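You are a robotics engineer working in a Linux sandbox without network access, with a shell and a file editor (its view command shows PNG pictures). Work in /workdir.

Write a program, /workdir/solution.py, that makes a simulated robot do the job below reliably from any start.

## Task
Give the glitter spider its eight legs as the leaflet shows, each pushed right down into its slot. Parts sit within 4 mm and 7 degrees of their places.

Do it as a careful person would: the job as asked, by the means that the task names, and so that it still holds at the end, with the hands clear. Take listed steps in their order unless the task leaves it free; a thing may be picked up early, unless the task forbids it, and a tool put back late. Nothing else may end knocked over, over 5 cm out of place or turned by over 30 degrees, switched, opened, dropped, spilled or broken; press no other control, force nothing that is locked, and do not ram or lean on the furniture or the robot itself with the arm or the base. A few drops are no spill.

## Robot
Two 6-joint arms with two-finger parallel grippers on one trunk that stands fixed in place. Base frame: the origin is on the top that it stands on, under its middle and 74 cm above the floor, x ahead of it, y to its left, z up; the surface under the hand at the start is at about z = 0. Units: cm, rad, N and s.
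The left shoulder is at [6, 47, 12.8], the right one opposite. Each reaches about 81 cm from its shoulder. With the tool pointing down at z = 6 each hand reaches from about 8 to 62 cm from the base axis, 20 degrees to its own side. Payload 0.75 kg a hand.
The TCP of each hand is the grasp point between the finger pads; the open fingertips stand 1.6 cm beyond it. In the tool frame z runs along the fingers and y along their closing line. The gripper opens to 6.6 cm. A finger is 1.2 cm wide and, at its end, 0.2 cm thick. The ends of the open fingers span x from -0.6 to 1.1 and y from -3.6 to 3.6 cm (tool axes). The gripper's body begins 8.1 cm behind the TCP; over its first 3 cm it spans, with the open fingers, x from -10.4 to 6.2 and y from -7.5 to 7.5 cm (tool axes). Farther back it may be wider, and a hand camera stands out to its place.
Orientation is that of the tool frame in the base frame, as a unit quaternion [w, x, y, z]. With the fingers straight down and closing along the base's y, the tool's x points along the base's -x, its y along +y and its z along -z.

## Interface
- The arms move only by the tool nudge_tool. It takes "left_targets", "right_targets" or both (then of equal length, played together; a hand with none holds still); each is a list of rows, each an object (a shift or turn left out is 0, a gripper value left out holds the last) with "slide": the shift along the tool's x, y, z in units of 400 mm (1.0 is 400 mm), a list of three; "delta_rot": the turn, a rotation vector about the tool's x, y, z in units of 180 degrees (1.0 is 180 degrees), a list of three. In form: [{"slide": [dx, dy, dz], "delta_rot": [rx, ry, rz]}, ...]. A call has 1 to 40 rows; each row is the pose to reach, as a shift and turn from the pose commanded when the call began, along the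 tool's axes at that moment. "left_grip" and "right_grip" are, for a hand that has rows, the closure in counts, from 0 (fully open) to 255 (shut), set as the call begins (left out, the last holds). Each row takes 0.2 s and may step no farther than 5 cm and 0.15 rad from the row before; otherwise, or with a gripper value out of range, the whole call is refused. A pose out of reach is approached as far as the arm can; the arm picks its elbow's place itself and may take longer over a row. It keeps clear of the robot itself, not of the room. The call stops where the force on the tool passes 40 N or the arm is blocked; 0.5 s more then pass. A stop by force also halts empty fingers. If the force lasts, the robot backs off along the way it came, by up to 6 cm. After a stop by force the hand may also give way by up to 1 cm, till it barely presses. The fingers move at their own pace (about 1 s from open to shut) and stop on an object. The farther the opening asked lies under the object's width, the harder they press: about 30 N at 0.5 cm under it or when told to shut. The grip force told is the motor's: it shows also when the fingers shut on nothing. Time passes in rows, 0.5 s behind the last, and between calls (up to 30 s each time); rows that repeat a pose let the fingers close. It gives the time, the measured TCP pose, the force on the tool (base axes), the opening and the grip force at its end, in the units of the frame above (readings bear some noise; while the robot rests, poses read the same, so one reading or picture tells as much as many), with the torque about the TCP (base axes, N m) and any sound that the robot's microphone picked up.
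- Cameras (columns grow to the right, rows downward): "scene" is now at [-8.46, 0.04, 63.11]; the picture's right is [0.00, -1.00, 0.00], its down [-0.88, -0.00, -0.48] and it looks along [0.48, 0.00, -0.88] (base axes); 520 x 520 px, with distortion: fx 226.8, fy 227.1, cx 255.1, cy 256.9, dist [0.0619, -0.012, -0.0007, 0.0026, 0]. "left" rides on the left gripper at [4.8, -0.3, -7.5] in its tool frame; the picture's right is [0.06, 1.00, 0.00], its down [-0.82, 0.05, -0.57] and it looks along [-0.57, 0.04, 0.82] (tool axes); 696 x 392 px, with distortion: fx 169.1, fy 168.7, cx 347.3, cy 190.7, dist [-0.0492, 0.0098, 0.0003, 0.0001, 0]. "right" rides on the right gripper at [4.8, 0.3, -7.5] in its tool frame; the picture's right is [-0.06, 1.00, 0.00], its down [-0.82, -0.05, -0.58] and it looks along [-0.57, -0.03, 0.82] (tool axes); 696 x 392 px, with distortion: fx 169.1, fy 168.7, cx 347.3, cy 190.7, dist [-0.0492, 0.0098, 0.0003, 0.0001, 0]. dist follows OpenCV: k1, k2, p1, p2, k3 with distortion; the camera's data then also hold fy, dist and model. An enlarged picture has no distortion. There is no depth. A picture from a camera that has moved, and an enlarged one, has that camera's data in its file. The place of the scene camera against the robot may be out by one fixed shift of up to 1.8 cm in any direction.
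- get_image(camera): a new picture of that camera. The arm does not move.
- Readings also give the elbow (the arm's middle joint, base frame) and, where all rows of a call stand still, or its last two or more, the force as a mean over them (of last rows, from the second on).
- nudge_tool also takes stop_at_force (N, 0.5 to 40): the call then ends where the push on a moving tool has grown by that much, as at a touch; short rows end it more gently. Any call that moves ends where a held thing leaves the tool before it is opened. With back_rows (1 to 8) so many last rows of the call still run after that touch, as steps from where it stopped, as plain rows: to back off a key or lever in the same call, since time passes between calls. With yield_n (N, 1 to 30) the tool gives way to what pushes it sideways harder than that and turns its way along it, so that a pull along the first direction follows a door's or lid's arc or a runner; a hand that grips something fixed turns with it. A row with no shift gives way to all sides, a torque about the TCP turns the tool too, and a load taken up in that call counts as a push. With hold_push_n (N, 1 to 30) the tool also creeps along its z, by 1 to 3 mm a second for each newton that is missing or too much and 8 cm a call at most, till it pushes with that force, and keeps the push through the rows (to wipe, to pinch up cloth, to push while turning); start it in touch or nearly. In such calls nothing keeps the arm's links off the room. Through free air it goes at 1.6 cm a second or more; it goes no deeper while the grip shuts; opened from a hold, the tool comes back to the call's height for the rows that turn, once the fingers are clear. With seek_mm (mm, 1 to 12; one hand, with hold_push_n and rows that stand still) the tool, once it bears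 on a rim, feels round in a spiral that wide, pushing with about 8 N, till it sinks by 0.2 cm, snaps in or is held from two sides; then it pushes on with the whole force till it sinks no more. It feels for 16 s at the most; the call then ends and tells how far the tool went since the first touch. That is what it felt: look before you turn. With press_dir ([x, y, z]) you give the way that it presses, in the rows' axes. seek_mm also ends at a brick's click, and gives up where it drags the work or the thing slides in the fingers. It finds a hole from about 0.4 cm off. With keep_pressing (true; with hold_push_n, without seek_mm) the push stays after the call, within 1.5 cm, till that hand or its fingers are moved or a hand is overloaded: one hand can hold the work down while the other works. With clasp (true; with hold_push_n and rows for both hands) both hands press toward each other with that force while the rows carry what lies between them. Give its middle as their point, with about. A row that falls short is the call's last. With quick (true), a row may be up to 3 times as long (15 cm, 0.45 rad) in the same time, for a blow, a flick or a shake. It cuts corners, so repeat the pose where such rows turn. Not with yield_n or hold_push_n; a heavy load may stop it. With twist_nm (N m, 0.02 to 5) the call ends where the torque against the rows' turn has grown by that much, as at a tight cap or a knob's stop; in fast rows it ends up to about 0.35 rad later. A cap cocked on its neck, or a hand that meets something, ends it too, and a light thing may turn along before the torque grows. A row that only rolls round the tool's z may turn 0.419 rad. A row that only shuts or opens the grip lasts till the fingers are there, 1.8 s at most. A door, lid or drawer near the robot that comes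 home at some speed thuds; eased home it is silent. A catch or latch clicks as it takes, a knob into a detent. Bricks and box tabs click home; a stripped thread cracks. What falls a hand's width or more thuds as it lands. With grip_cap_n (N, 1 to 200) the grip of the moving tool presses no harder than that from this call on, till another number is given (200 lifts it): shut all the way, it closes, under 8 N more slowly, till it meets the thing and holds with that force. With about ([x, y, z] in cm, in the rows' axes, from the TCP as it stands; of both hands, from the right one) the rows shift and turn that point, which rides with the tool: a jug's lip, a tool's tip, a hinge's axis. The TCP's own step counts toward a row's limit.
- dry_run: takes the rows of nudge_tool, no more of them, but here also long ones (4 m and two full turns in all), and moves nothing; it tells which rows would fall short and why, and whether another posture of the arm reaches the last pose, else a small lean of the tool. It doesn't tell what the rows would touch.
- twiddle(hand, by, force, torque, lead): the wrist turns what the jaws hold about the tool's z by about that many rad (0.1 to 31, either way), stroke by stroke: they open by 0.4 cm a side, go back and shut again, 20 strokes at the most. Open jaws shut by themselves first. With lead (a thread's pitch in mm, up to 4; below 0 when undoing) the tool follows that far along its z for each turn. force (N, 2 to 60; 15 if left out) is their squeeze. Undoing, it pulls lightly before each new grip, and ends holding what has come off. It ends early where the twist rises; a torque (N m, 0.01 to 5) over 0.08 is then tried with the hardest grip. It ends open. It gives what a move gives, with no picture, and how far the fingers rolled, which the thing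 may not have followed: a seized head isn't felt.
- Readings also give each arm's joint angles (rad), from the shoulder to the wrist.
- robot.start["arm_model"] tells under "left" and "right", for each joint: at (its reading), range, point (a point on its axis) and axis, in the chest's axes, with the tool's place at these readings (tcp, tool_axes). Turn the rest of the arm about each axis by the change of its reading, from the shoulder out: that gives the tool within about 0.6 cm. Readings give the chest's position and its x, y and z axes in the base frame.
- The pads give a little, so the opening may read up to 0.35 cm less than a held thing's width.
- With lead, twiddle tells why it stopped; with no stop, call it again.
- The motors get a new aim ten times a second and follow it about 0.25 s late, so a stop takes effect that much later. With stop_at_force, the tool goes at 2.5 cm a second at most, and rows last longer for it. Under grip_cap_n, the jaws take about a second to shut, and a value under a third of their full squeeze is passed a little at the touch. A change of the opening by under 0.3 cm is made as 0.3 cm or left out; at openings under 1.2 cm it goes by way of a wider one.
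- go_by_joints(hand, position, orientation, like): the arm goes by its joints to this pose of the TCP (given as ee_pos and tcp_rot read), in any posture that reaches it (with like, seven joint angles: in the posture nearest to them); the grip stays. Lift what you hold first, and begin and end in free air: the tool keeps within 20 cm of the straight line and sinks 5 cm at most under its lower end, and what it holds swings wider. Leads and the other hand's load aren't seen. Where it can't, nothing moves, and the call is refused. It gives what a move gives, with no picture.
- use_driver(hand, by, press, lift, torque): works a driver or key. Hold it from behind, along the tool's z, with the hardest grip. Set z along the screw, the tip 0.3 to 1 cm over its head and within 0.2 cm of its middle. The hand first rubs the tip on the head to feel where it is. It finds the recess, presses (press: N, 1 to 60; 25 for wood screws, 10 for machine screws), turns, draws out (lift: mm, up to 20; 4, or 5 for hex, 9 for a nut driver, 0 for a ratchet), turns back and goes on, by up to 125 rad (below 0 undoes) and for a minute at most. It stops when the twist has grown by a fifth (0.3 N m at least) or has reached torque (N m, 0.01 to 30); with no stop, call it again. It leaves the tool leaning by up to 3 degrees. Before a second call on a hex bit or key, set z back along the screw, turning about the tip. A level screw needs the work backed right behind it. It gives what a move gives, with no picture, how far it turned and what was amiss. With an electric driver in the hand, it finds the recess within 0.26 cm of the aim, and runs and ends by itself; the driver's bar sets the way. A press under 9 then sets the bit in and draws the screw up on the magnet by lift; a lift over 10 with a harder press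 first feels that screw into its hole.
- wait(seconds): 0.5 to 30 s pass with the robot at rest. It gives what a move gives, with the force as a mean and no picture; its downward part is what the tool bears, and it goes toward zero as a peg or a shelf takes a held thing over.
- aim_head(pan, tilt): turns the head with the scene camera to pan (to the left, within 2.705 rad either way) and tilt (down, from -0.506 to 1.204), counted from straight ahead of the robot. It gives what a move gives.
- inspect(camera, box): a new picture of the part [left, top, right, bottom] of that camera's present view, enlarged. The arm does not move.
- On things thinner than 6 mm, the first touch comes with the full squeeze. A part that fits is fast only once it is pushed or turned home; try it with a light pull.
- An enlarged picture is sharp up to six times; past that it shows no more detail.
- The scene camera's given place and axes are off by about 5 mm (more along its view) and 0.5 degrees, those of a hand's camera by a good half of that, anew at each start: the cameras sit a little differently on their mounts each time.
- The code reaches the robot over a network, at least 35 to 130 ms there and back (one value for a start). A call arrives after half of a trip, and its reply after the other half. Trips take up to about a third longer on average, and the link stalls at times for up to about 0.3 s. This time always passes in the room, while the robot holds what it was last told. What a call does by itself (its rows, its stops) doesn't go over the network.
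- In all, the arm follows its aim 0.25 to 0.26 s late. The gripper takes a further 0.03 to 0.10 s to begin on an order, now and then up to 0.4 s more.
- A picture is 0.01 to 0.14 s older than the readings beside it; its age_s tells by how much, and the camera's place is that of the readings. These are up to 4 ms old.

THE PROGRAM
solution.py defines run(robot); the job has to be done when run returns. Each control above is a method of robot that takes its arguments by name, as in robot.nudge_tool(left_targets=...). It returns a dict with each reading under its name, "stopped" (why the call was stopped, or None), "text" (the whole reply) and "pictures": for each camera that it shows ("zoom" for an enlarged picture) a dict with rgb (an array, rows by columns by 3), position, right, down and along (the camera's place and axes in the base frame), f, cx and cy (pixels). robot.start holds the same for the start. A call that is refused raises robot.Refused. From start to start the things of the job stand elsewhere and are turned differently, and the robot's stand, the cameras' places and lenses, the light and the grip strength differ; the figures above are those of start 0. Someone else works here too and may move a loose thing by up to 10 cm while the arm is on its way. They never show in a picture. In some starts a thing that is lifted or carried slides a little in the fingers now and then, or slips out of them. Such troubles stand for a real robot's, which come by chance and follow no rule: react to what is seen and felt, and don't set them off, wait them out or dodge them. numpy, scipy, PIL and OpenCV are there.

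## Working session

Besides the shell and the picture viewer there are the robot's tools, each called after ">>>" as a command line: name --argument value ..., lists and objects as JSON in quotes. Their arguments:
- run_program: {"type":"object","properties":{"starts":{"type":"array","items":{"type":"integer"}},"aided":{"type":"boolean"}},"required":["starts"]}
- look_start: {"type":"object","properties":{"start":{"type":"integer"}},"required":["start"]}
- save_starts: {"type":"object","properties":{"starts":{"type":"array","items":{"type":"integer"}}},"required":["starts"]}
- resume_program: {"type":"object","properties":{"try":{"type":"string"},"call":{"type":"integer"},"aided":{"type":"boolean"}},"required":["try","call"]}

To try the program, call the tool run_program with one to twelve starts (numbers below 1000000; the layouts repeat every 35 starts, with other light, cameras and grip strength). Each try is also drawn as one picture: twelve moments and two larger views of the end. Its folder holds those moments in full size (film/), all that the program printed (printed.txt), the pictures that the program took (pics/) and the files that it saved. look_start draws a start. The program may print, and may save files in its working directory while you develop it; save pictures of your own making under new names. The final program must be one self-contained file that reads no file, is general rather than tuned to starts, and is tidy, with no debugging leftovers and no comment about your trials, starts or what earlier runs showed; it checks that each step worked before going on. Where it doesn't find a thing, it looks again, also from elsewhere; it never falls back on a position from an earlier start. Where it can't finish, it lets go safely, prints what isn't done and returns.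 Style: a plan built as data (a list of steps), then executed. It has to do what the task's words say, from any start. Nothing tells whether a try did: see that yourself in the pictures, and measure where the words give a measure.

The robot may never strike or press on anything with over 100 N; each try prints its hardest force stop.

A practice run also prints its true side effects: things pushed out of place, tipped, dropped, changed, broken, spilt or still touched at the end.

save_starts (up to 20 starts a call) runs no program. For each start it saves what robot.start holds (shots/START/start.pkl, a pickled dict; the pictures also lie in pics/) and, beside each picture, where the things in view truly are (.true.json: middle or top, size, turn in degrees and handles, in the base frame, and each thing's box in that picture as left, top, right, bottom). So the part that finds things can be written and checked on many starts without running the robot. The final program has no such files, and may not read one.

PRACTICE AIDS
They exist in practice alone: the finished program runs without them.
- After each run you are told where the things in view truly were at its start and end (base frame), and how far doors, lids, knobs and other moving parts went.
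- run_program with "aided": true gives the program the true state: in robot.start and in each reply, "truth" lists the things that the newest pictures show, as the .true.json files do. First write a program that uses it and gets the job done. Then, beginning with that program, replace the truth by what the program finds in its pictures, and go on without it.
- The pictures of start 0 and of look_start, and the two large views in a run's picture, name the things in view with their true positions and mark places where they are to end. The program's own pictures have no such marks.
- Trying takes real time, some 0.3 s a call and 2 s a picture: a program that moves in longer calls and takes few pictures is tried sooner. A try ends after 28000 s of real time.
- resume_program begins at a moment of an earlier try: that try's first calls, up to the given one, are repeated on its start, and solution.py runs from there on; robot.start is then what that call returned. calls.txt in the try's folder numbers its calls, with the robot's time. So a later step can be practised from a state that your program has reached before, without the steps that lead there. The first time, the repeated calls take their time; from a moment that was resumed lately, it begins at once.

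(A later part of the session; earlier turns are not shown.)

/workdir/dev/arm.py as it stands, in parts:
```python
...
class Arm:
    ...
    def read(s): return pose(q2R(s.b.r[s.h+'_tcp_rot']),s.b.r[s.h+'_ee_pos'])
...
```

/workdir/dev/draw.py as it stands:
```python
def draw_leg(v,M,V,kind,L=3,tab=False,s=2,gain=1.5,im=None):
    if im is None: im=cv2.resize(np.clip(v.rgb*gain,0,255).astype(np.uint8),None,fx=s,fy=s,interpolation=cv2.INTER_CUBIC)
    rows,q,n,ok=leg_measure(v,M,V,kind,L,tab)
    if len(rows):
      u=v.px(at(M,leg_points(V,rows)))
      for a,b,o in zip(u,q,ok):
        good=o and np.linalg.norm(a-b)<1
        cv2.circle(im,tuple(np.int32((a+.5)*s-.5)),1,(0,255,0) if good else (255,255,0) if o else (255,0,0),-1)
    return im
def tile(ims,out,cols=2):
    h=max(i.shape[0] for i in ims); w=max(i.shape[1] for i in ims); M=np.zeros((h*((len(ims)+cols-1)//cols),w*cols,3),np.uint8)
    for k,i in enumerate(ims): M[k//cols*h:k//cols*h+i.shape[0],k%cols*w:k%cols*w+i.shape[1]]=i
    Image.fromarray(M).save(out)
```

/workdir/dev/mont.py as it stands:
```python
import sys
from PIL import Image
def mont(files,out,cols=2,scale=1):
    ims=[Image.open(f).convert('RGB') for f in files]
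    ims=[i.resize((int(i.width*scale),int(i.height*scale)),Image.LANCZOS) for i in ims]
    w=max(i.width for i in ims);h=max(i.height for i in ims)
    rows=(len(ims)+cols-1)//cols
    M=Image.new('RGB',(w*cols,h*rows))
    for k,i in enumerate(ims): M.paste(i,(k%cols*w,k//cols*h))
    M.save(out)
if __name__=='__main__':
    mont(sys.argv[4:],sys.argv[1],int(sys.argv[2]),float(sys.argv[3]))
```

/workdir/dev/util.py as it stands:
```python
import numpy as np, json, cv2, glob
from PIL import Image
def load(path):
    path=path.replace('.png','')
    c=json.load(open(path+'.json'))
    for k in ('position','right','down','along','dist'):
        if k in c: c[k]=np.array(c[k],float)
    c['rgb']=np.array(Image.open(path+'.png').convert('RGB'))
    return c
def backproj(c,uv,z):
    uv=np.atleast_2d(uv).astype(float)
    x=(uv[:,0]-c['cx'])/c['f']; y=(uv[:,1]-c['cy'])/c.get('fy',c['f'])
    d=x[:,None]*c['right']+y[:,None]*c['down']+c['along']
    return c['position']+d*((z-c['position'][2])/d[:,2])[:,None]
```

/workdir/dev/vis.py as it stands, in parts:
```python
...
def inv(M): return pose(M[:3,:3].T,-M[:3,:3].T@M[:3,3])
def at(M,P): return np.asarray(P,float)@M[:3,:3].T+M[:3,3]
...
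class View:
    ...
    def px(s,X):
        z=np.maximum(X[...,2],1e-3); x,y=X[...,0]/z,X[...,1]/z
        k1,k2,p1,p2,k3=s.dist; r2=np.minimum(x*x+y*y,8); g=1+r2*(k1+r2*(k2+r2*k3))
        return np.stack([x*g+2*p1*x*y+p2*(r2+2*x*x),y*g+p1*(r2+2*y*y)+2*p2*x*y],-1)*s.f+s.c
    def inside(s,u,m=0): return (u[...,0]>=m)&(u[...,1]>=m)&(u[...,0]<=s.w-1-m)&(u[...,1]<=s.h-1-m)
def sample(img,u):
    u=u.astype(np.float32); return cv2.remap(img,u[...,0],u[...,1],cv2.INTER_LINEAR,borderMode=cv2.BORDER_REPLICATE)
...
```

>>> run_program --starts '[35,36,37]' --aided true

```text
start 35: the program ran to its end; ended at 16 s after 15 calls; force stops 0; side effects: none; picture: runs/010_start35/film.png
truly, at the start (base frame, cm): spider body middle [22.3, -2.4, 3.4], turned -117.0 degrees; long spider leg middle [20.2, -28.4, 7.0], turned -79.0 degrees; short spider leg middle [25.8, -26.0, 5.9], turned -79.0 degrees; long spider leg middle [31.9, -26.0, 7.0], turned -79.0 degrees; short spider leg middle [37.6, -23.7, 5.9], turned -79.0 degrees; short spider leg middle [20.9, 29.9, 5.9], turned 91.0 degrees; short spider leg middle [26.9, 30.0, 5.9], turned 91.0 degrees; long spider leg middle [32.9, 31.3, 7.0], turned 91.0 degrees; long spider leg middle [38.9, 31.3, 7.0], turned 91.0 degrees; spider fittings board middle [28.9, -26.6, 2.1], turned -79.0 degrees; spider parts board middle [29.8, 31.1, 2.1], turned -89.0 degrees; spider leaflet middle [56.5, -3.6, 13.3], turned -93.0 degrees
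truly, at the end (base frame, cm): spider body middle [22.3, -2.4, 3.4], turned -117.0 degrees; long spider leg middle [20.2, -28.4, 7.0], turned -79.0 degrees; short spider leg middle [25.8, -26.0, 5.9], turned -79.0 degrees; long spider leg middle [31.9, -26.0, 7.0], turned -79.0 degrees; short spider leg middle [37.6, -23.7, 5.9], turned -79.0 degrees; short spider leg middle [20.9, 29.9, 5.9], turned 91.0 degrees; short spider leg middle [26.9, 30.0, 5.9], turned 91.0 degrees; long spider leg middle [32.9, 31.3, 7.0], turned 91.0 degrees; long spider leg middle [38.9, 31.3, 7.0], turned 91.0 degrees; spider parts board middle [29.8, 31.1, 2.1], turned -89.0 degrees; spider fittings board middle [28.9, -26.6, 2.1], turned -79.0 degrees; spider leaflet middle [56.5, -3.6, 13.3], turned -93.0 degrees

start 36: the program ran to its end; ended at 17 s after 15 calls; force stops 0; side effects: none; picture: runs/010_start36/film.png
truly, at the start (base frame, cm): spider body middle [38.9, 3.3, 3.4], turned -159.0 degrees; long spider leg middle [24.9, -21.7, 7.0], turned -111.0 degrees; short spider leg middle [31.0, -22.6, 5.9], turned -111.0 degrees; long spider leg middle [36.2, -25.9, 7.0], turned -111.0 degrees; short spider leg middle [42.2, -26.9, 5.9], turned -111.0 degrees; short spider leg middle [23.4, 29.9, 5.9], turned 95.0 degrees; short spider leg middle [29.4, 30.4, 5.9], turned 95.0 degrees; long spider leg middle [35.3, 32.1, 7.0], turned 95.0 degrees; long spider leg middle [41.2, 32.6, 7.0], turned 95.0 degrees; spider fittings board middle [33.3, -24.8, 2.1], turned -111.0 degrees; spider parts board middle [32.2, 31.7, 2.1], turned -85.0 degrees; spider leaflet middle [60.1, 4.9, 13.3], turned -88.0 degrees
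truly, at the end (base frame, cm): spider body middle [38.9, 3.3, 3.4], turned -159.0 degrees; long spider leg middle [24.9, -21.7, 7.0], turned -111.0 degrees; short spider leg middle [31.0, -22.6, 5.9], turned -111.0 degrees; long spider leg middle [36.2, -25.9, 7.0], turned -111.0 degrees; short spider leg middle [42.2, -26.9, 5.9], turned -111.0 degrees; short spider leg middle [23.4, 29.9, 5.9], turned 95.0 degrees; short spider leg middle [29.4, 30.4, 5.9], turned 95.0 degrees; long spider leg middle [35.3, 32.1, 7.0], turned 95.0 degrees; long spider leg middle [41.2, 32.6, 7.0], turned 95.0 degrees; spider parts board middle [32.2, 31.7, 2.1], turned -85.0 degrees; spider fittings board middle [33.3, -24.8, 2.1], turned -111.0 degrees; spider leaflet middle [60.1, 4.9, 13.3], turned -88.0 degrees

start 37: the program ran to its end; ended at 17 s after 15 calls; force stops 0; side effects: none; picture: runs/010_start37/film.png
truly, at the start (base frame, cm): spider body middle [30.9, -1.7, 3.4], turned -7.0 degrees; long spider leg middle [23.9, -27.3, 7.0], turned -103.0 degrees; short spider leg middle [30.0, -27.5, 5.9], turned -103.0 degrees; long spider leg middle [35.6, -30.0, 7.0], turned -103.0 degrees; short spider leg middle [41.7, -30.2, 5.9], turned -103.0 degrees; short spider leg middle [24.7, 25.2, 5.9], turned 92.0 degrees; short spider leg middle [30.7, 25.3, 5.9], turned 92.0 degrees; long spider leg middle [36.6, 26.8, 7.0], turned 92.0 degrees; long spider leg middle [42.6, 26.9, 7.0], turned 92.0 degrees; spider parts board middle [33.6, 26.5, 2.1], turned -88.0 degrees; spider fittings board middle [32.6, -29.3, 2.1], turned -103.0 degrees; spider leaflet middle [60.7, -4.4, 13.3], turned -86.0 degrees
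truly, at the end (base frame, cm): spider body middle [30.9, -1.7, 3.4], turned -7.0 degrees; long spider leg middle [23.9, -27.3, 7.0], turned -103.0 degrees; short spider leg middle [30.0, -27.5, 5.9], turned -103.0 degrees; long spider leg middle [35.6, -30.0, 7.0], turned -103.0 degrees; short spider leg middle [41.7, -30.2, 5.9], turned -103.0 degrees; short spider leg middle [24.7, 25.2, 5.9], turned 92.0 degrees; short spider leg middle [30.7, 25.3, 5.9], turned 92.0 degrees; long spider leg middle [36.6, 26.8, 7.0], turned 92.0 degrees; long spider leg middle [42.6, 26.9, 7.0], turned 92.0 degrees; spider fittings board middle [32.6, -29.3, 2.1], turned -103.0 degrees; spider parts board middle [33.6, 26.5, 2.1], turned -88.0 degrees; spider leaflet middle [60.7, -4.4, 13.3], turned -86.0 degrees
```

```bash
cd /workdir; ls runs/010_start36/pics; cd runs/010_start36/pics; python3 /workdir/dev/mont.py /tmp/m.png 4 0.5 $(ls *.png | tail -11)
```

```text
000_left.json
000_left.png
000_right.json
000_right.png
000_scene.json
000_scene.png
005_scene.json
005_scene.png
006_zoom.json
006_zoom.png
007_zoom.json
007_zoom.png
008_zoom.json
008_zoom.png
009_zoom.json
009_zoom.png
010_zoom.json
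010_zoom.png
011_zoom.json
011_zoom.png
012_zoom.json
012_zoom.png
015_zoom.json
015_zoom.png
017_zoom.json
017_zoom.png
```

View /tmp/m.png

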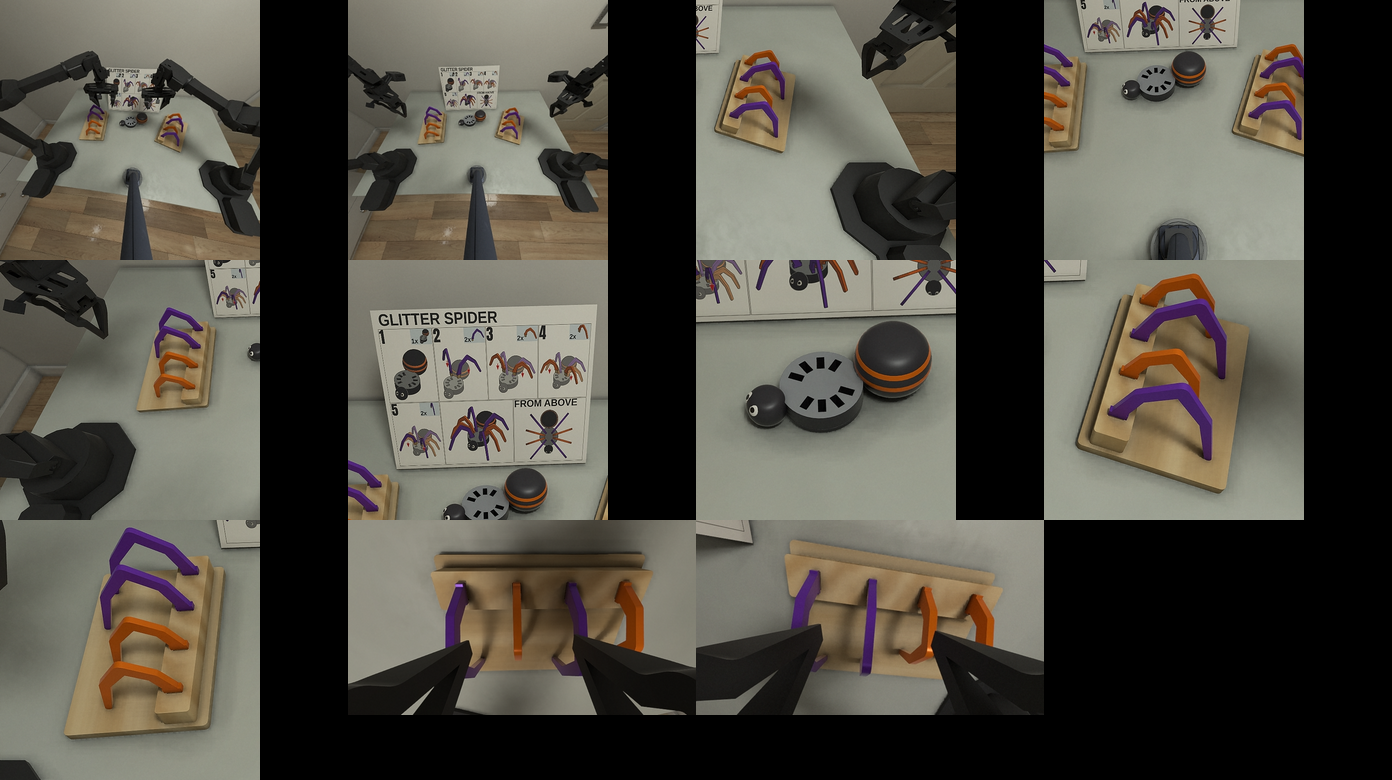

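>>> run_program --starts '[38,42,44,49,51,53,56,59,60,61,65,69]' --aided true

```text
start 38: the program ran to its end; ended at 15 s after 15 calls; force stops 0; side effects: none; picture: runs/011_start38/film.png
truly, at the start (base frame, cm): spider body middle [27.6, -9.0, 3.4], turned 47.0 degrees; long spider leg middle [20.3, -35.4, 7.0], turned -79.0 degrees; short spider leg middle [26.0, -33.1, 5.9], turned -79.0 degrees; long spider leg middle [32.1, -33.1, 7.0], turned -79.0 degrees; short spider leg middle [37.8, -30.8, 5.9], turned -79.0 degrees; short spider leg middle [20.7, 17.9, 5.9], turned 94.0 degrees; short spider leg middle [26.7, 18.3, 5.9], turned 94.0 degrees; long spider leg middle [32.6, 20.0, 7.0], turned 94.0 degrees; long spider leg middle [38.6, 20.4, 7.0], turned 94.0 degrees; spider parts board middle [29.5, 19.6, 2.1], turned -86.0 degrees; spider leaflet middle [55.5, -6.4, 13.3], turned -92.0 degrees; spider fittings board middle [29.1, -33.7, 2.1], turned -79.0 degrees
truly, at the end (base frame, cm): spider body middle [27.6, -9.0, 3.4], turned 47.0 degrees; long spider leg middle [20.3, -35.4, 7.0], turned -79.0 degrees; short spider leg middle [26.0, -33.1, 5.9], turned -79.0 degrees; long spider leg middle [32.1, -33.1, 7.0], turned -79.0 degrees; short spider leg middle [37.8, -30.8, 5.9], turned -79.0 degrees; short spider leg middle [20.7, 17.9, 5.9], turned 94.0 degrees; short spider leg middle [26.7, 18.3, 5.9], turned 94.0 degrees; long spider leg middle [32.6, 20.0, 7.0], turned 94.0 degrees; long spider leg middle [38.6, 20.4, 7.0], turned 94.0 degrees; spider fittings board middle [29.1, -33.7, 2.1], turned -79.0 degrees; spider parts board middle [29.5, 19.6, 2.1], turned -86.0 degrees; spider leaflet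 middle [55.5, -6.4, 13.3], turned -92.0 degrees

start 42: the program ran to its end; ended at 15 s after 15 calls; force stops 0; side effects: none; picture: runs/011_start42/film.png
truly, at the start (base frame, cm): spider body middle [40.7, -10.7, 3.4], turned 179.0 degrees; long spider leg middle [26.2, -35.4, 7.0], turned -99.0 degrees; short spider leg middle [32.3, -35.1, 5.9], turned -99.0 degrees; long spider leg middle [38.1, -37.2, 7.0], turned -99.0 degrees; short spider leg middle [44.2, -36.9, 5.9], turned -99.0 degrees; short spider leg middle [25.6, 23.1, 5.9], turned 62.0 degrees; short spider leg middle [30.9, 20.3, 5.9], turned 62.0 degrees; long spider leg middle [36.8, 18.5, 7.0], turned 62.0 degrees; long spider leg middle [42.1, 15.7, 7.0], turned 62.0 degrees; spider fittings board middle [35.0, -36.6, 2.1], turned -99.0 degrees; spider parts board middle [34.0, 19.8, 2.1], turned -118.0 degrees; spider leaflet middle [62.4, -10.7, 13.3], turned -90.0 degrees
truly, at the end (base frame, cm): spider body middle [40.7, -10.7, 3.4], turned 179.0 degrees; long spider leg middle [26.2, -35.4, 7.0], turned -99.0 degrees; short spider leg middle [32.3, -35.1, 5.9], turned -99.0 degrees; long spider leg middle [38.1, -37.2, 7.0], turned -99.0 degrees; short spider leg middle [44.2, -36.9, 5.9], turned -99.0 degrees; short spider leg middle [25.6, 23.1, 5.9], turned 62.0 degrees; short spider leg middle [30.9, 20.3, 5.9], turned 62.0 degrees; long spider leg middle [36.8, 18.5, 7.0], turned 62.0 degrees; long spider leg middle [42.1, 15.7, 7.0], turned 62.0 degrees; spider parts board middle [34.0, 19.8, 2.1], turned -118.0 degrees; spider fittings board middle [35.0, -36.6, 2.1], turned -99.0 degrees; spider leaflet middle [62.4, -10.7, 13.3],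 turned -90.0 degrees

start 44: the program ran to its end; ended at 17 s after 15 calls; force stops 0; side effects: none; picture: runs/011_start44/film.png
truly, at the start (base frame, cm): spider body middle [13.2, -2.0, 3.4], turned -14.0 degrees; long spider leg middle [15.2, -25.2, 7.0], turned -95.0 degrees; short spider leg middle [21.3, -24.5, 5.9], turned -95.0 degrees; long spider leg middle [27.2, -26.3, 7.0], turned -95.0 degrees; short spider leg middle [33.3, -25.7, 5.9], turned -95.0 degrees; short spider leg middle [15.7, 22.9, 5.9], turned 113.0 degrees; short spider leg middle [21.3, 25.3, 5.9], turned 113.0 degrees; long spider leg middle [26.3, 28.7, 7.0], turned 113.0 degrees; long spider leg middle [31.8, 31.1, 7.0], turned 113.0 degrees; spider leaflet middle [51.0, -4.6, 13.3], turned -93.0 degrees; spider fittings board middle [24.1, -26.0, 2.1], turned -95.0 degrees; spider parts board middle [23.6, 27.4, 2.1], turned -67.0 degrees
truly, at the end (base frame, cm): spider body middle [13.2, -2.0, 3.4], turned -14.0 degrees; long spider leg middle [15.2, -25.2, 7.0], turned -95.0 degrees; short spider leg middle [21.3, -24.5, 5.9], turned -95.0 degrees; long spider leg middle [27.2, -26.3, 7.0], turned -95.0 degrees; short spider leg middle [33.3, -25.7, 5.9], turned -95.0 degrees; short spider leg middle [15.7, 22.9, 5.9], turned 113.0 degrees; short spider leg middle [21.3, 25.3, 5.9], turned 113.0 degrees; long spider leg middle [26.3, 28.7, 7.0], turned 113.0 degrees; long spider leg middle [31.8, 31.1, 7.0], turned 113.0 degrees; spider fittings board middle [24.1, -26.0, 2.1], turned -95.0 degrees; spider parts board middle [23.6, 27.4, 2.1], turned -67.0 degrees; spider leaflet middle [51.0, -4.6, 13.3], turned -93.0 degrees

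start 49: the program ran to its end; ended at 15 s after 15 calls; force stops 0; side effects: none; picture: runs/011_start49/film.png
truly, at the start (base frame, cm): spider body middle [37.1, -9.1, 3.4], turned 121.0 degrees; long spider leg middle [24.5, -40.0, 7.0], turned -76.0 degrees; short spider leg middle [30.0, -37.3, 5.9], turned -76.0 degrees; long spider leg middle [36.2, -37.0, 7.0], turned -76.0 degrees; short spider leg middle [41.7, -34.3, 5.9], turned -76.0 degrees; short spider leg middle [25.9, 17.4, 5.9], turned 93.0 degrees; short spider leg middle [31.9, 17.7, 5.9], turned 93.0 degrees; long spider leg middle [37.8, 19.3, 7.0], turned 93.0 degrees; long spider leg middle [43.8, 19.6, 7.0], turned 93.0 degrees; spider parts board middle [34.8, 18.9, 2.1], turned -87.0 degrees; spider fittings board middle [33.2, -37.7, 2.1], turned -76.0 degrees; spider leaflet middle [60.7, -10.6, 13.3], turned -91.0 degrees
truly, at the end (base frame, cm): spider body middle [37.1, -9.1, 3.4], turned 121.0 degrees; long spider leg middle [24.5, -40.0, 7.0], turned -76.0 degrees; short spider leg middle [30.0, -37.3, 5.9], turned -76.0 degrees; long spider leg middle [36.2, -37.0, 7.0], turned -76.0 degrees; short spider leg middle [41.7, -34.3, 5.9], turned -76.0 degrees; short spider leg middle [25.9, 17.4, 5.9], turned 93.0 degrees; short spider leg middle [31.9, 17.7, 5.9], turned 93.0 degrees; long spider leg middle [37.8, 19.3, 7.0], turned 93.0 degrees; long spider leg middle [43.8, 19.6, 7.0], turned 93.0 degrees; spider parts board middle [34.8, 18.9, 2.1], turned -87.0 degrees; spider fittings board middle [33.2, -37.7, 2.1], turned -76.0 degrees; spider leaflet middle [60.7, -10.6, 13.3], turned -91.0 degrees

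start 51: the program ran to its end; ended at 16 s after 15 calls; force stops 0; side effects: none; picture: runs/011_start51/film.png
truly, at the start (base frame, cm): spider body middle [38.1, -4.0, 3.4], turned 67.0 degrees; long spider leg middle [27.3, -34.5, 7.0], turned -87.0 degrees; short spider leg middle [33.2, -33.0, 5.9], turned -87.0 degrees; long spider leg middle [39.3, -33.8, 7.0], turned -87.0 degrees; short spider leg middle [45.2, -32.2, 5.9], turned -87.0 degrees; short spider leg middle [26.1, 28.9, 5.9], turned 75.0 degrees; short spider leg middle [31.9, 27.4, 5.9], turned 75.0 degrees; long spider leg middle [38.0, 27.0, 7.0], turned 75.0 degrees; long spider leg middle [43.8, 25.4, 7.0], turned 75.0 degrees; spider fittings board middle [36.2, -33.9, 2.1], turned -87.0 degrees; spider parts board middle [35.0, 27.6, 2.1], turned -105.0 degrees; spider leaflet middle [61.9, 0.8, 13.3], turned -90.0 degrees
truly, at the end (base frame, cm): spider body middle [38.1, -4.0, 3.4], turned 67.0 degrees; long spider leg middle [27.3, -34.5, 7.0], turned -87.0 degrees; short spider leg middle [33.2, -33.0, 5.9], turned -87.0 degrees; long spider leg middle [39.3, -33.8, 7.0], turned -87.0 degrees; short spider leg middle [45.2, -32.2, 5.9], turned -87.0 degrees; short spider leg middle [26.1, 28.9, 5.9], turned 75.0 degrees; short spider leg middle [31.9, 27.4, 5.9], turned 75.0 degrees; long spider leg middle [38.0, 27.0, 7.0], turned 75.0 degrees; long spider leg middle [43.8, 25.4, 7.0], turned 75.0 degrees; spider fittings board middle [36.2, -33.9, 2.1], turned -87.0 degrees; spider parts board middle [35.0, 27.6, 2.1], turned -105.0 degrees; spider leaflet middle [61.9, 0.8, 13.3], turned -90.0 degrees

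start 53: the program ran to its end; ended at 17 s after 15 calls; force stops 0; side effects: none; picture: runs/011_start53/film.png
truly, at the start (base frame, cm): spider body middle [31.1, -7.3, 3.4], turned -82.0 degrees; long spider leg middle [22.1, -33.2, 7.0], turned -97.0 degrees; short spider leg middle [28.2, -32.8, 5.9], turned -97.0 degrees; long spider leg middle [34.0, -34.6, 7.0], turned -97.0 degrees; short spider leg middle [40.1, -34.1, 5.9], turned -97.0 degrees; short spider leg middle [21.1, 17.2, 5.9], turned 112.0 degrees; short spider leg middle [26.7, 19.5, 5.9], turned 112.0 degrees; long spider leg middle [31.8, 22.8, 7.0], turned 112.0 degrees; long spider leg middle [37.3, 25.1, 7.0], turned 112.0 degrees; spider parts board middle [29.0, 21.5, 2.1], turned -68.0 degrees; spider fittings board middle [31.0, -34.2, 2.1], turned -97.0 degrees; spider leaflet middle [56.0, -5.0, 13.3], turned -91.0 degrees
truly, at the end (base frame, cm): spider body middle [31.1, -7.3, 3.4], turned -82.0 degrees; long spider leg middle [22.1, -33.2, 7.0], turned -97.0 degrees; short spider leg middle [28.2, -32.8, 5.9], turned -97.0 degrees; long spider leg middle [34.0, -34.6, 7.0], turned -97.0 degrees; short spider leg middle [40.1, -34.1, 5.9], turned -97.0 degrees; short spider leg middle [21.1, 17.2, 5.9], turned 112.0 degrees; short spider leg middle [26.7, 19.5, 5.9], turned 112.0 degrees; long spider leg middle [31.8, 22.8, 7.0], turned 112.0 degrees; long spider leg middle [37.3, 25.1, 7.0], turned 112.0 degrees; spider parts board middle [29.0, 21.5, 2.1], turned -68.0 degrees; spider fittings board middle [31.0, -34.2, 2.1], turned -97.0 degrees; spider leaflet middle [56.0, -5.0, 13.3], turned -91.0 degrees

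start 56: the program ran to its end; ended at 16 s after 15 calls; force stops 0; side effects: none; picture: runs/011_start56/film.png
truly, at the start (base frame, cm): spider body middle [25.2, 9.8, 3.4], turned -177.0 degrees; long spider leg middle [26.4, -27.3, 7.0], turned -72.0 degrees; short spider leg middle [31.8, -24.3, 5.9], turned -72.0 degrees; long spider leg middle [37.9, -23.6, 7.0], turned -72.0 degrees; short spider leg middle [43.2, -20.6, 5.9], turned -72.0 degrees; short spider leg middle [26.5, 34.6, 5.9], turned 89.0 degrees; short spider leg middle [32.5, 34.6, 5.9], turned 89.0 degrees; long spider leg middle [38.5, 35.7, 7.0], turned 89.0 degrees; long spider leg middle [44.5, 35.6, 7.0], turned 89.0 degrees; spider fittings board middle [34.9, -24.5, 2.1], turned -72.0 degrees; spider parts board middle [35.5, 35.6, 2.1], turned -91.0 degrees; spider leaflet middle [61.0, 7.0, 13.3], turned -90.0 degrees
truly, at the end (base frame, cm): spider body middle [25.2, 9.8, 3.4], turned -177.0 degrees; long spider leg middle [26.4, -27.3, 7.0], turned -72.0 degrees; short spider leg middle [31.8, -24.3, 5.9], turned -72.0 degrees; long spider leg middle [37.9, -23.6, 7.0], turned -72.0 degrees; short spider leg middle [43.2, -20.6, 5.9], turned -72.0 degrees; short spider leg middle [26.5, 34.6, 5.9], turned 89.0 degrees; short spider leg middle [32.5, 34.6, 5.9], turned 89.0 degrees; long spider leg middle [38.5, 35.7, 7.0], turned 89.0 degrees; long spider leg middle [44.5, 35.6, 7.0], turned 89.0 degrees; spider parts board middle [35.5, 35.6, 2.1], turned -91.0 degrees; spider fittings board middle [34.9, -24.5, 2.1], turned -72.0 degrees; spider leaflet middle [61.0, 7.0, 13.3], turned -90.0 degrees

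start 59: the program ran to its end; ended at 18 s after 15 calls; force stops 0; side effects: none; picture: runs/011_start59/film.png
truly, at the start (base frame, cm): spider body middle [16.7, 2.6, 3.4], turned 6.0 degrees; long spider leg middle [14.2, -22.3, 7.0], turned -106.0 degrees; short spider leg middle [20.3, -22.8, 5.9], turned -106.0 degrees; long spider leg middle [25.7, -25.6, 7.0], turned -106.0 degrees; short spider leg middle [31.8, -26.1, 5.9], turned -106.0 degrees; short spider leg middle [16.8, 29.2, 5.9], turned 98.0 degrees; short spider leg middle [22.7, 30.0, 5.9], turned 98.0 degrees; long spider leg middle [28.5, 32.1, 7.0], turned 98.0 degrees; long spider leg middle [34.4, 32.9, 7.0], turned 98.0 degrees; spider leaflet middle [50.9, 3.5, 13.3], turned -88.0 degrees; spider parts board middle [25.5, 31.5, 2.1], turned -82.0 degrees; spider fittings board middle [22.8, -24.7, 2.1], turned -106.0 degrees
truly, at the end (base frame, cm): spider body middle [16.7, 2.6, 3.4], turned 6.0 degrees; long spider leg middle [14.2, -22.3, 7.0], turned -106.0 degrees; short spider leg middle [20.3, -22.8, 5.9], turned -106.0 degrees; long spider leg middle [25.7, -25.6, 7.0], turned -106.0 degrees; short spider leg middle [31.8, -26.1, 5.9], turned -106.0 degrees; short spider leg middle [16.8, 29.2, 5.9], turned 98.0 degrees; short spider leg middle [22.7, 30.0, 5.9], turned 98.0 degrees; long spider leg middle [28.5, 32.1, 7.0], turned 98.0 degrees; long spider leg middle [34.4, 32.9, 7.0], turned 98.0 degrees; spider parts board middle [25.5, 31.5, 2.1], turned -82.0 degrees; spider fittings board middle [22.8, -24.7, 2.1], turned -106.0 degrees; spider leaflet middle [50.9, 3.5, 13.3], turned -88.0 degrees

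start 60: the program ran to its end; ended at 17 s after 15 calls; force stops 0; side effects: none; picture: runs/011_start60/film.png
truly, at the start (base frame, cm): spider body middle [38.1, -10.8, 3.4], turned -5.0 degrees; long spider leg middle [26.0, -32.6, 7.0], turned -91.0 degrees; short spider leg middle [32.0, -31.5, 5.9], turned -91.0 degrees; long spider leg middle [38.0, -32.8, 7.0], turned -91.0 degrees; short spider leg middle [44.0, -31.7, 5.9], turned -91.0 degrees; short spider leg middle [25.4, 18.0, 5.9], turned 91.0 degrees; short spider leg middle [31.4, 18.2, 5.9], turned 91.0 degrees; long spider leg middle [37.4, 19.5, 7.0], turned 91.0 degrees; long spider leg middle [43.4, 19.6, 7.0], turned 91.0 degrees; spider parts board middle [34.3, 19.3, 2.1], turned -89.0 degrees; spider leaflet middle [60.4, -2.6, 13.3], turned -87.0 degrees; spider fittings board middle [35.0, -32.7, 2.1], turned -91.0 degrees
truly, at the end (base frame, cm): spider body middle [38.1, -10.8, 3.4], turned -5.0 degrees; long spider leg middle [26.0, -32.6, 7.0], turned -91.0 degrees; short spider leg middle [32.0, -31.5, 5.9], turned -91.0 degrees; long spider leg middle [38.0, -32.8, 7.0], turned -91.0 degrees; short spider leg middle [44.0, -31.7, 5.9], turned -91.0 degrees; short spider leg middle [25.4, 18.0, 5.9], turned 91.0 degrees; short spider leg middle [31.4, 18.2, 5.9], turned 91.0 degrees; long spider leg middle [37.4, 19.5, 7.0], turned 91.0 degrees; long spider leg middle [43.4, 19.6, 7.0], turned 91.0 degrees; spider parts board middle [34.3, 19.3, 2.1], turned -89.0 degrees; spider fittings board middle [35.0, -32.7, 2.1], turned -91.0 degrees; spider leaflet middle [60.4, -2.6, 13.3], turned -87.0 degrees

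start 61: the program ran to its end; ended at 16 s after 15 calls; force stops 0; side effects: none; picture: runs/011_start61/film.png
truly, at the start (base frame, cm): spider body middle [24.3, -4.7, 3.4], turned -4.0 degrees; long spider leg middle [27.8, -35.6, 7.0], turned -86.0 degrees; short spider leg middle [33.7, -33.9, 5.9], turned -86.0 degrees; long spider leg middle [39.7, -34.7, 7.0], turned -86.0 degrees; short spider leg middle [45.6, -33.1, 5.9], turned -86.0 degrees; short spider leg middle [23.1, 17.8, 5.9], turned 88.0 degrees; short spider leg middle [29.1, 17.5, 5.9], turned 88.0 degrees; long spider leg middle [35.1, 18.5, 7.0], turned 88.0 degrees; long spider leg middle [41.1, 18.2, 7.0], turned 88.0 degrees; spider parts board middle [32.0, 18.4, 2.1], turned -92.0 degrees; spider fittings board middle [36.7, -34.9, 2.1], turned -86.0 degrees; spider leaflet middle [61.0, -4.1, 13.3], turned -90.0 degrees
truly, at the end (base frame, cm): spider body middle [24.3, -4.7, 3.4], turned -4.0 degrees; long spider leg middle [27.8, -35.6, 7.0], turned -86.0 degrees; short spider leg middle [33.7, -33.9, 5.9], turned -86.0 degrees; long spider leg middle [39.7, -34.7, 7.0], turned -86.0 degrees; short spider leg middle [45.6, -33.1, 5.9], turned -86.0 degrees; short spider leg middle [23.1, 17.8, 5.9], turned 88.0 degrees; short spider leg middle [29.1, 17.5, 5.9], turned 88.0 degrees; long spider leg middle [35.1, 18.5, 7.0], turned 88.0 degrees; long spider leg middle [41.1, 18.2, 7.0], turned 88.0 degrees; spider parts board middle [32.0, 18.4, 2.1], turned -92.0 degrees; spider fittings board middle [36.7, -34.9, 2.1], turned -86.0 degrees; spider leaflet middle [61.0, -4.1, 13.3], turned -90.0 degrees

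start 65: the program ran to its end; ended at 17 s after 15 calls; force stops 0; side effects: none; picture: runs/011_start65/film.png
truly, at the start (base frame, cm): spider body middle [20.7, 3.9, 3.4], turned -105.0 degrees; long spider leg middle [16.1, -28.4, 7.0], turned -82.0 degrees; short spider leg middle [21.8, -26.3, 5.9], turned -82.0 degrees; long spider leg middle [27.9, -26.6, 7.0], turned -82.0 degrees; short spider leg middle [33.7, -24.6, 5.9], turned -82.0 degrees; short spider leg middle [17.1, 29.2, 5.9], turned 84.0 degrees; short spider leg middle [23.0, 28.6, 5.9], turned 84.0 degrees; long spider leg middle [29.1, 29.2, 7.0], turned 84.0 degrees; long spider leg middle [35.1, 28.6, 7.0], turned 84.0 degrees; spider leaflet middle [51.5, 7.5, 13.3], turned -91.0 degrees; spider fittings board middle [24.9, -27.0, 2.1], turned -82.0 degrees; spider parts board middle [26.1, 29.3, 2.1], turned -96.0 degrees
truly, at the end (base frame, cm): spider body middle [20.7, 3.9, 3.4], turned -105.0 degrees; long spider leg middle [16.1, -28.4, 7.0], turned -82.0 degrees; short spider leg middle [21.8, -26.3, 5.9], turned -82.0 degrees; long spider leg middle [27.9, -26.6, 7.0], turned -82.0 degrees; short spider leg middle [33.7, -24.6, 5.9], turned -82.0 degrees; short spider leg middle [17.1, 29.2, 5.9], turned 84.0 degrees; short spider leg middle [23.0, 28.6, 5.9], turned 84.0 degrees; long spider leg middle [29.1, 29.2, 7.0], turned 84.0 degrees; long spider leg middle [35.1, 28.6, 7.0], turned 84.0 degrees; spider parts board middle [26.1, 29.3, 2.1], turned -96.0 degrees; spider fittings board middle [24.9, -27.0, 2.1], turned -82.0 degrees; spider leaflet middle [51.5, 7.5, 13.3], turned -91.0 degrees

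start 69: the program ran to its end; ended at 15 s after 15 calls; force stops 0; side effects: none; picture: runs/011_start69/film.png
truly, at the start (base frame, cm): spider body middle [35.5, -5.1, 3.4], turned 51.0 degrees; long spider leg middle [24.3, -33.6, 7.0], turned -85.0 degrees; short spider leg middle [30.2, -31.9, 5.9], turned -85.0 degrees; long spider leg middle [36.3, -32.5, 7.0], turned -85.0 degrees; short spider leg middle [42.2, -30.8, 5.9], turned -85.0 degrees; short spider leg middle [24.3, 21.0, 5.9], turned 88.0 degrees; short spider leg middle [30.3, 20.7, 5.9], turned 88.0 degrees; long spider leg middle [36.4, 21.7, 7.0], turned 88.0 degrees; long spider leg middle [42.3, 21.5, 7.0], turned 88.0 degrees; spider fittings board middle [33.2, -32.7, 2.1], turned -85.0 degrees; spider parts board middle [33.3, 21.7, 2.1], turned -92.0 degrees; spider leaflet middle [59.4, -4.8, 13.3], turned -89.0 degrees
truly, at the end (base frame, cm): spider body middle [35.5, -5.1, 3.4], turned 51.0 degrees; long spider leg middle [24.3, -33.6, 7.0], turned -85.0 degrees; short spider leg middle [30.2, -31.9, 5.9], turned -85.0 degrees; long spider leg middle [36.3, -32.5, 7.0], turned -85.0 degrees; short spider leg middle [42.2, -30.8, 5.9], turned -85.0 degrees; short spider leg middle [24.3, 21.0, 5.9], turned 88.0 degrees; short spider leg middle [30.3, 20.7, 5.9], turned 88.0 degrees; long spider leg middle [36.4, 21.7, 7.0], turned 88.0 degrees; long spider leg middle [42.3, 21.5, 7.0], turned 88.0 degrees; spider parts board middle [33.3, 21.7, 2.1], turned -92.0 degrees; spider fittings board middle [33.2, -32.7, 2.1], turned -85.0 degrees; spider leaflet middle [59.4, -4.8, 13.3], turned -89.0 degrees
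```

```bash
cd /workdir
python3 - <<'E'
import glob,sys
sys.path.insert(0,'dev')
from PIL import Image
ds=sorted(glob.glob('runs/01[01]_start*'))
M=Image.new('RGB',(260*5,200*3+260*3))
for i,d in enumerate(ds):
    a=Image.open(d+'/pics/009_zoom.png').convert('RGB'); w,h=a.size; a=a.crop((0,h*.12,w,h*.88)).resize((260,200),Image.LANCZOS); M.paste(a,(i%5*260,i//5*200))
    a=Image.open(d+'/pics/007_zoom.png').convert('RGB').resize((260,260),Image.LANCZOS); M.paste(a,(i%5*260,600+i//5*260))
M.save('/tmp/m.png')
E
```

```text
(no output)
```

View /tmp/m.png

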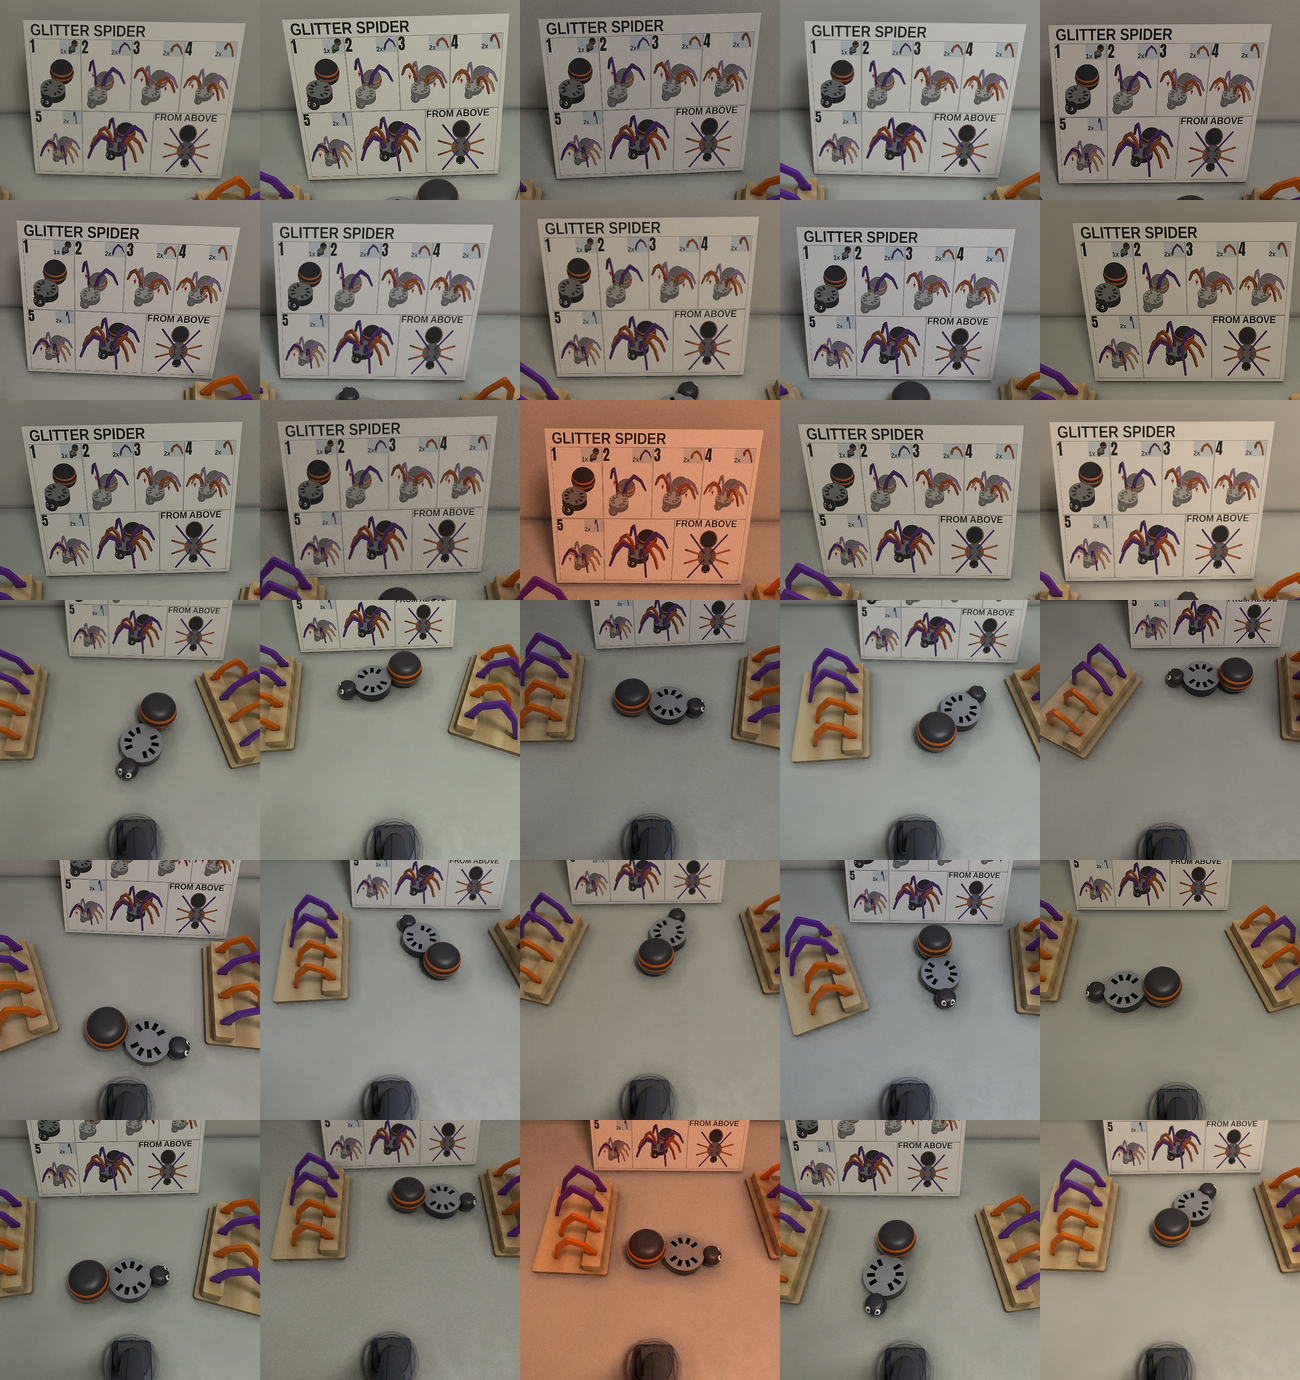

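```bash
cd /workdir; cat > dev/b1.py <<'E'
from util import *
for f in ('base','vis','kin','leg'): exec(open(f'/workdir/dev/{f}.py').read())
np.set_printoptions(precision=2,suppress=True,linewidth=170)
ds=sorted(glob.glob('/workdir/runs/01[01]_start*'))
def white(v):
    P=np.stack(np.meshgrid(np.arange(10,42.),np.arange(-15,15.),[0]),-1).reshape(-1,3); X=at(inv(v.pose),P); u=v.px(X); ok=v.inside(u)&(X[:,2]>1)
    c=sample(v.rgb,u[ok][None])[0]; g=c.sum(1); return np.median(c[g>=np.median(g)],0),ok.sum()
ims=[]
for d in ds:
    out=[]
    row=[]
    for cam,f in (('scene','011'),('right','015'),('left','017')):
        w,n=white(View(load(d+f'/pics/000_{cam}'))); out.append(f'{w.round()} {n}')
        a=load(d+f'/pics/{f}_zoom')['rgb']/w*160
        row.append(cv2.resize(np.clip(a,0,255).astype(np.uint8),(int(a.shape[1]*130/a.shape[0]),130),interpolation=cv2.INTER_AREA))
    print(d[-2:],*out); ims.append(np.hstack(row))
exec(open('/workdir/dev/draw.py').read()); tile(ims[1:],'/tmp/m.png',2)
E
cd dev; python3 b1.py
```

```text
Traceback (most recent call last):
  File "/workdir/dev/b1.py", line 14, in <module>
    a=load(d+f'/pics/{f}_zoom')['rgb']/w*160
      ~~~~^^^^^^^^^^^^^^^^^^^^^
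  File "/workdir/dev/util.py", line 5, in load
    c=json.load(open(path+'.json'))
                ~~~~^^^^^^^^^^^^^^
FileNotFoundError: [Errno 2] No such file or directory: '/workdir/runs/010_start35/pics/015_zoom.json'
```

View /tmp/m.png

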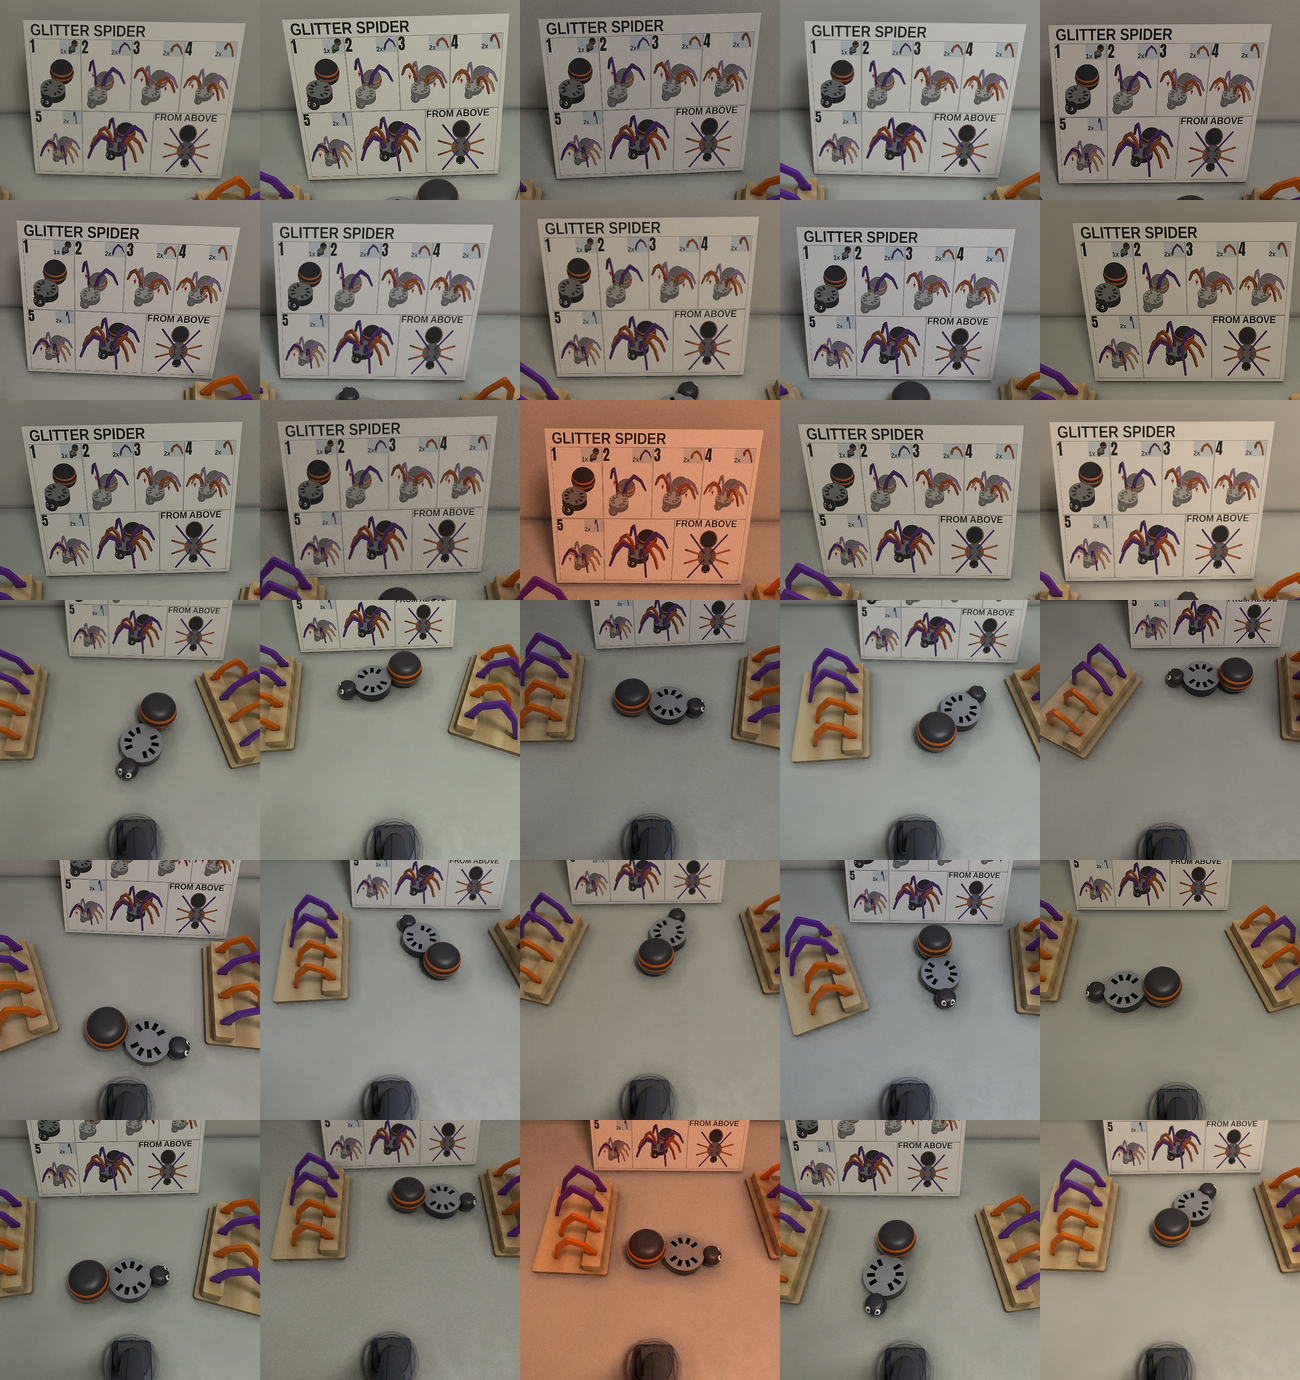

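```bash
cd /workdir/dev; python3 - <<'E'
s=open('b1.py').read()
s=s.replace("(('scene','011'),('right','015'),('left','017'))","(('scene',5),('right',7),('left',8))").replace("load(d+f'/pics/{f}_zoom')","load(sorted(glob.glob(d+'/pics/*_zoom.png'))[f])")
open('b1.py','w').write(s)
E
rm /tmp/m.png; python3 b1.py
```

```text
35 [136. 136. 124.] 960 [155. 150. 138.] 615 [131. 131. 117.] 644
36 [153. 157. 142.] 960 [134. 132. 119.] 608 [141. 140. 130.] 723
37 [126. 125. 118.] 960 [119. 120. 114.] 683 [118. 118. 113.] 649
38 [147. 151. 145.] 960 [140. 142. 137.] 814 [140. 140. 135.] 596
42 [140. 136. 127.] 960 [142. 136. 125.] 413 [147. 147. 139.] 821
44 [140. 137. 129.] 960 [142. 139. 130.] 659 [137. 144. 137.] 646
49 [148. 151. 146.] 960 [160. 166. 158.] 704 [156. 157. 152.] 819
51 [147. 142. 127.] 960 [152. 149. 136.] 569 [158. 148. 133.] 602
53 [142. 145. 145.] 960 [145. 145. 140.] 739 [150. 154. 152.] 613
56 [142. 137. 121.] 960 [152. 149. 134.] 591 [157. 159. 145.] 691
59 [134. 136. 125.] 960 [141. 141. 129.] 598 [142. 140. 129.] 546
60 [134. 133. 122.] 960 [129. 124. 112.] 779 [148. 141. 129.] 590
61 [175. 121.  92.] 960 [125. 113. 101.] 738 [137. 143. 140.] 816
65 [148. 146. 134.] 960 [143. 139. 125.] 672 [140. 157. 153.] 674
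69 [171. 161. 143.] 960 [164. 151. 132.] 583 [149. 143. 128.] 603
```

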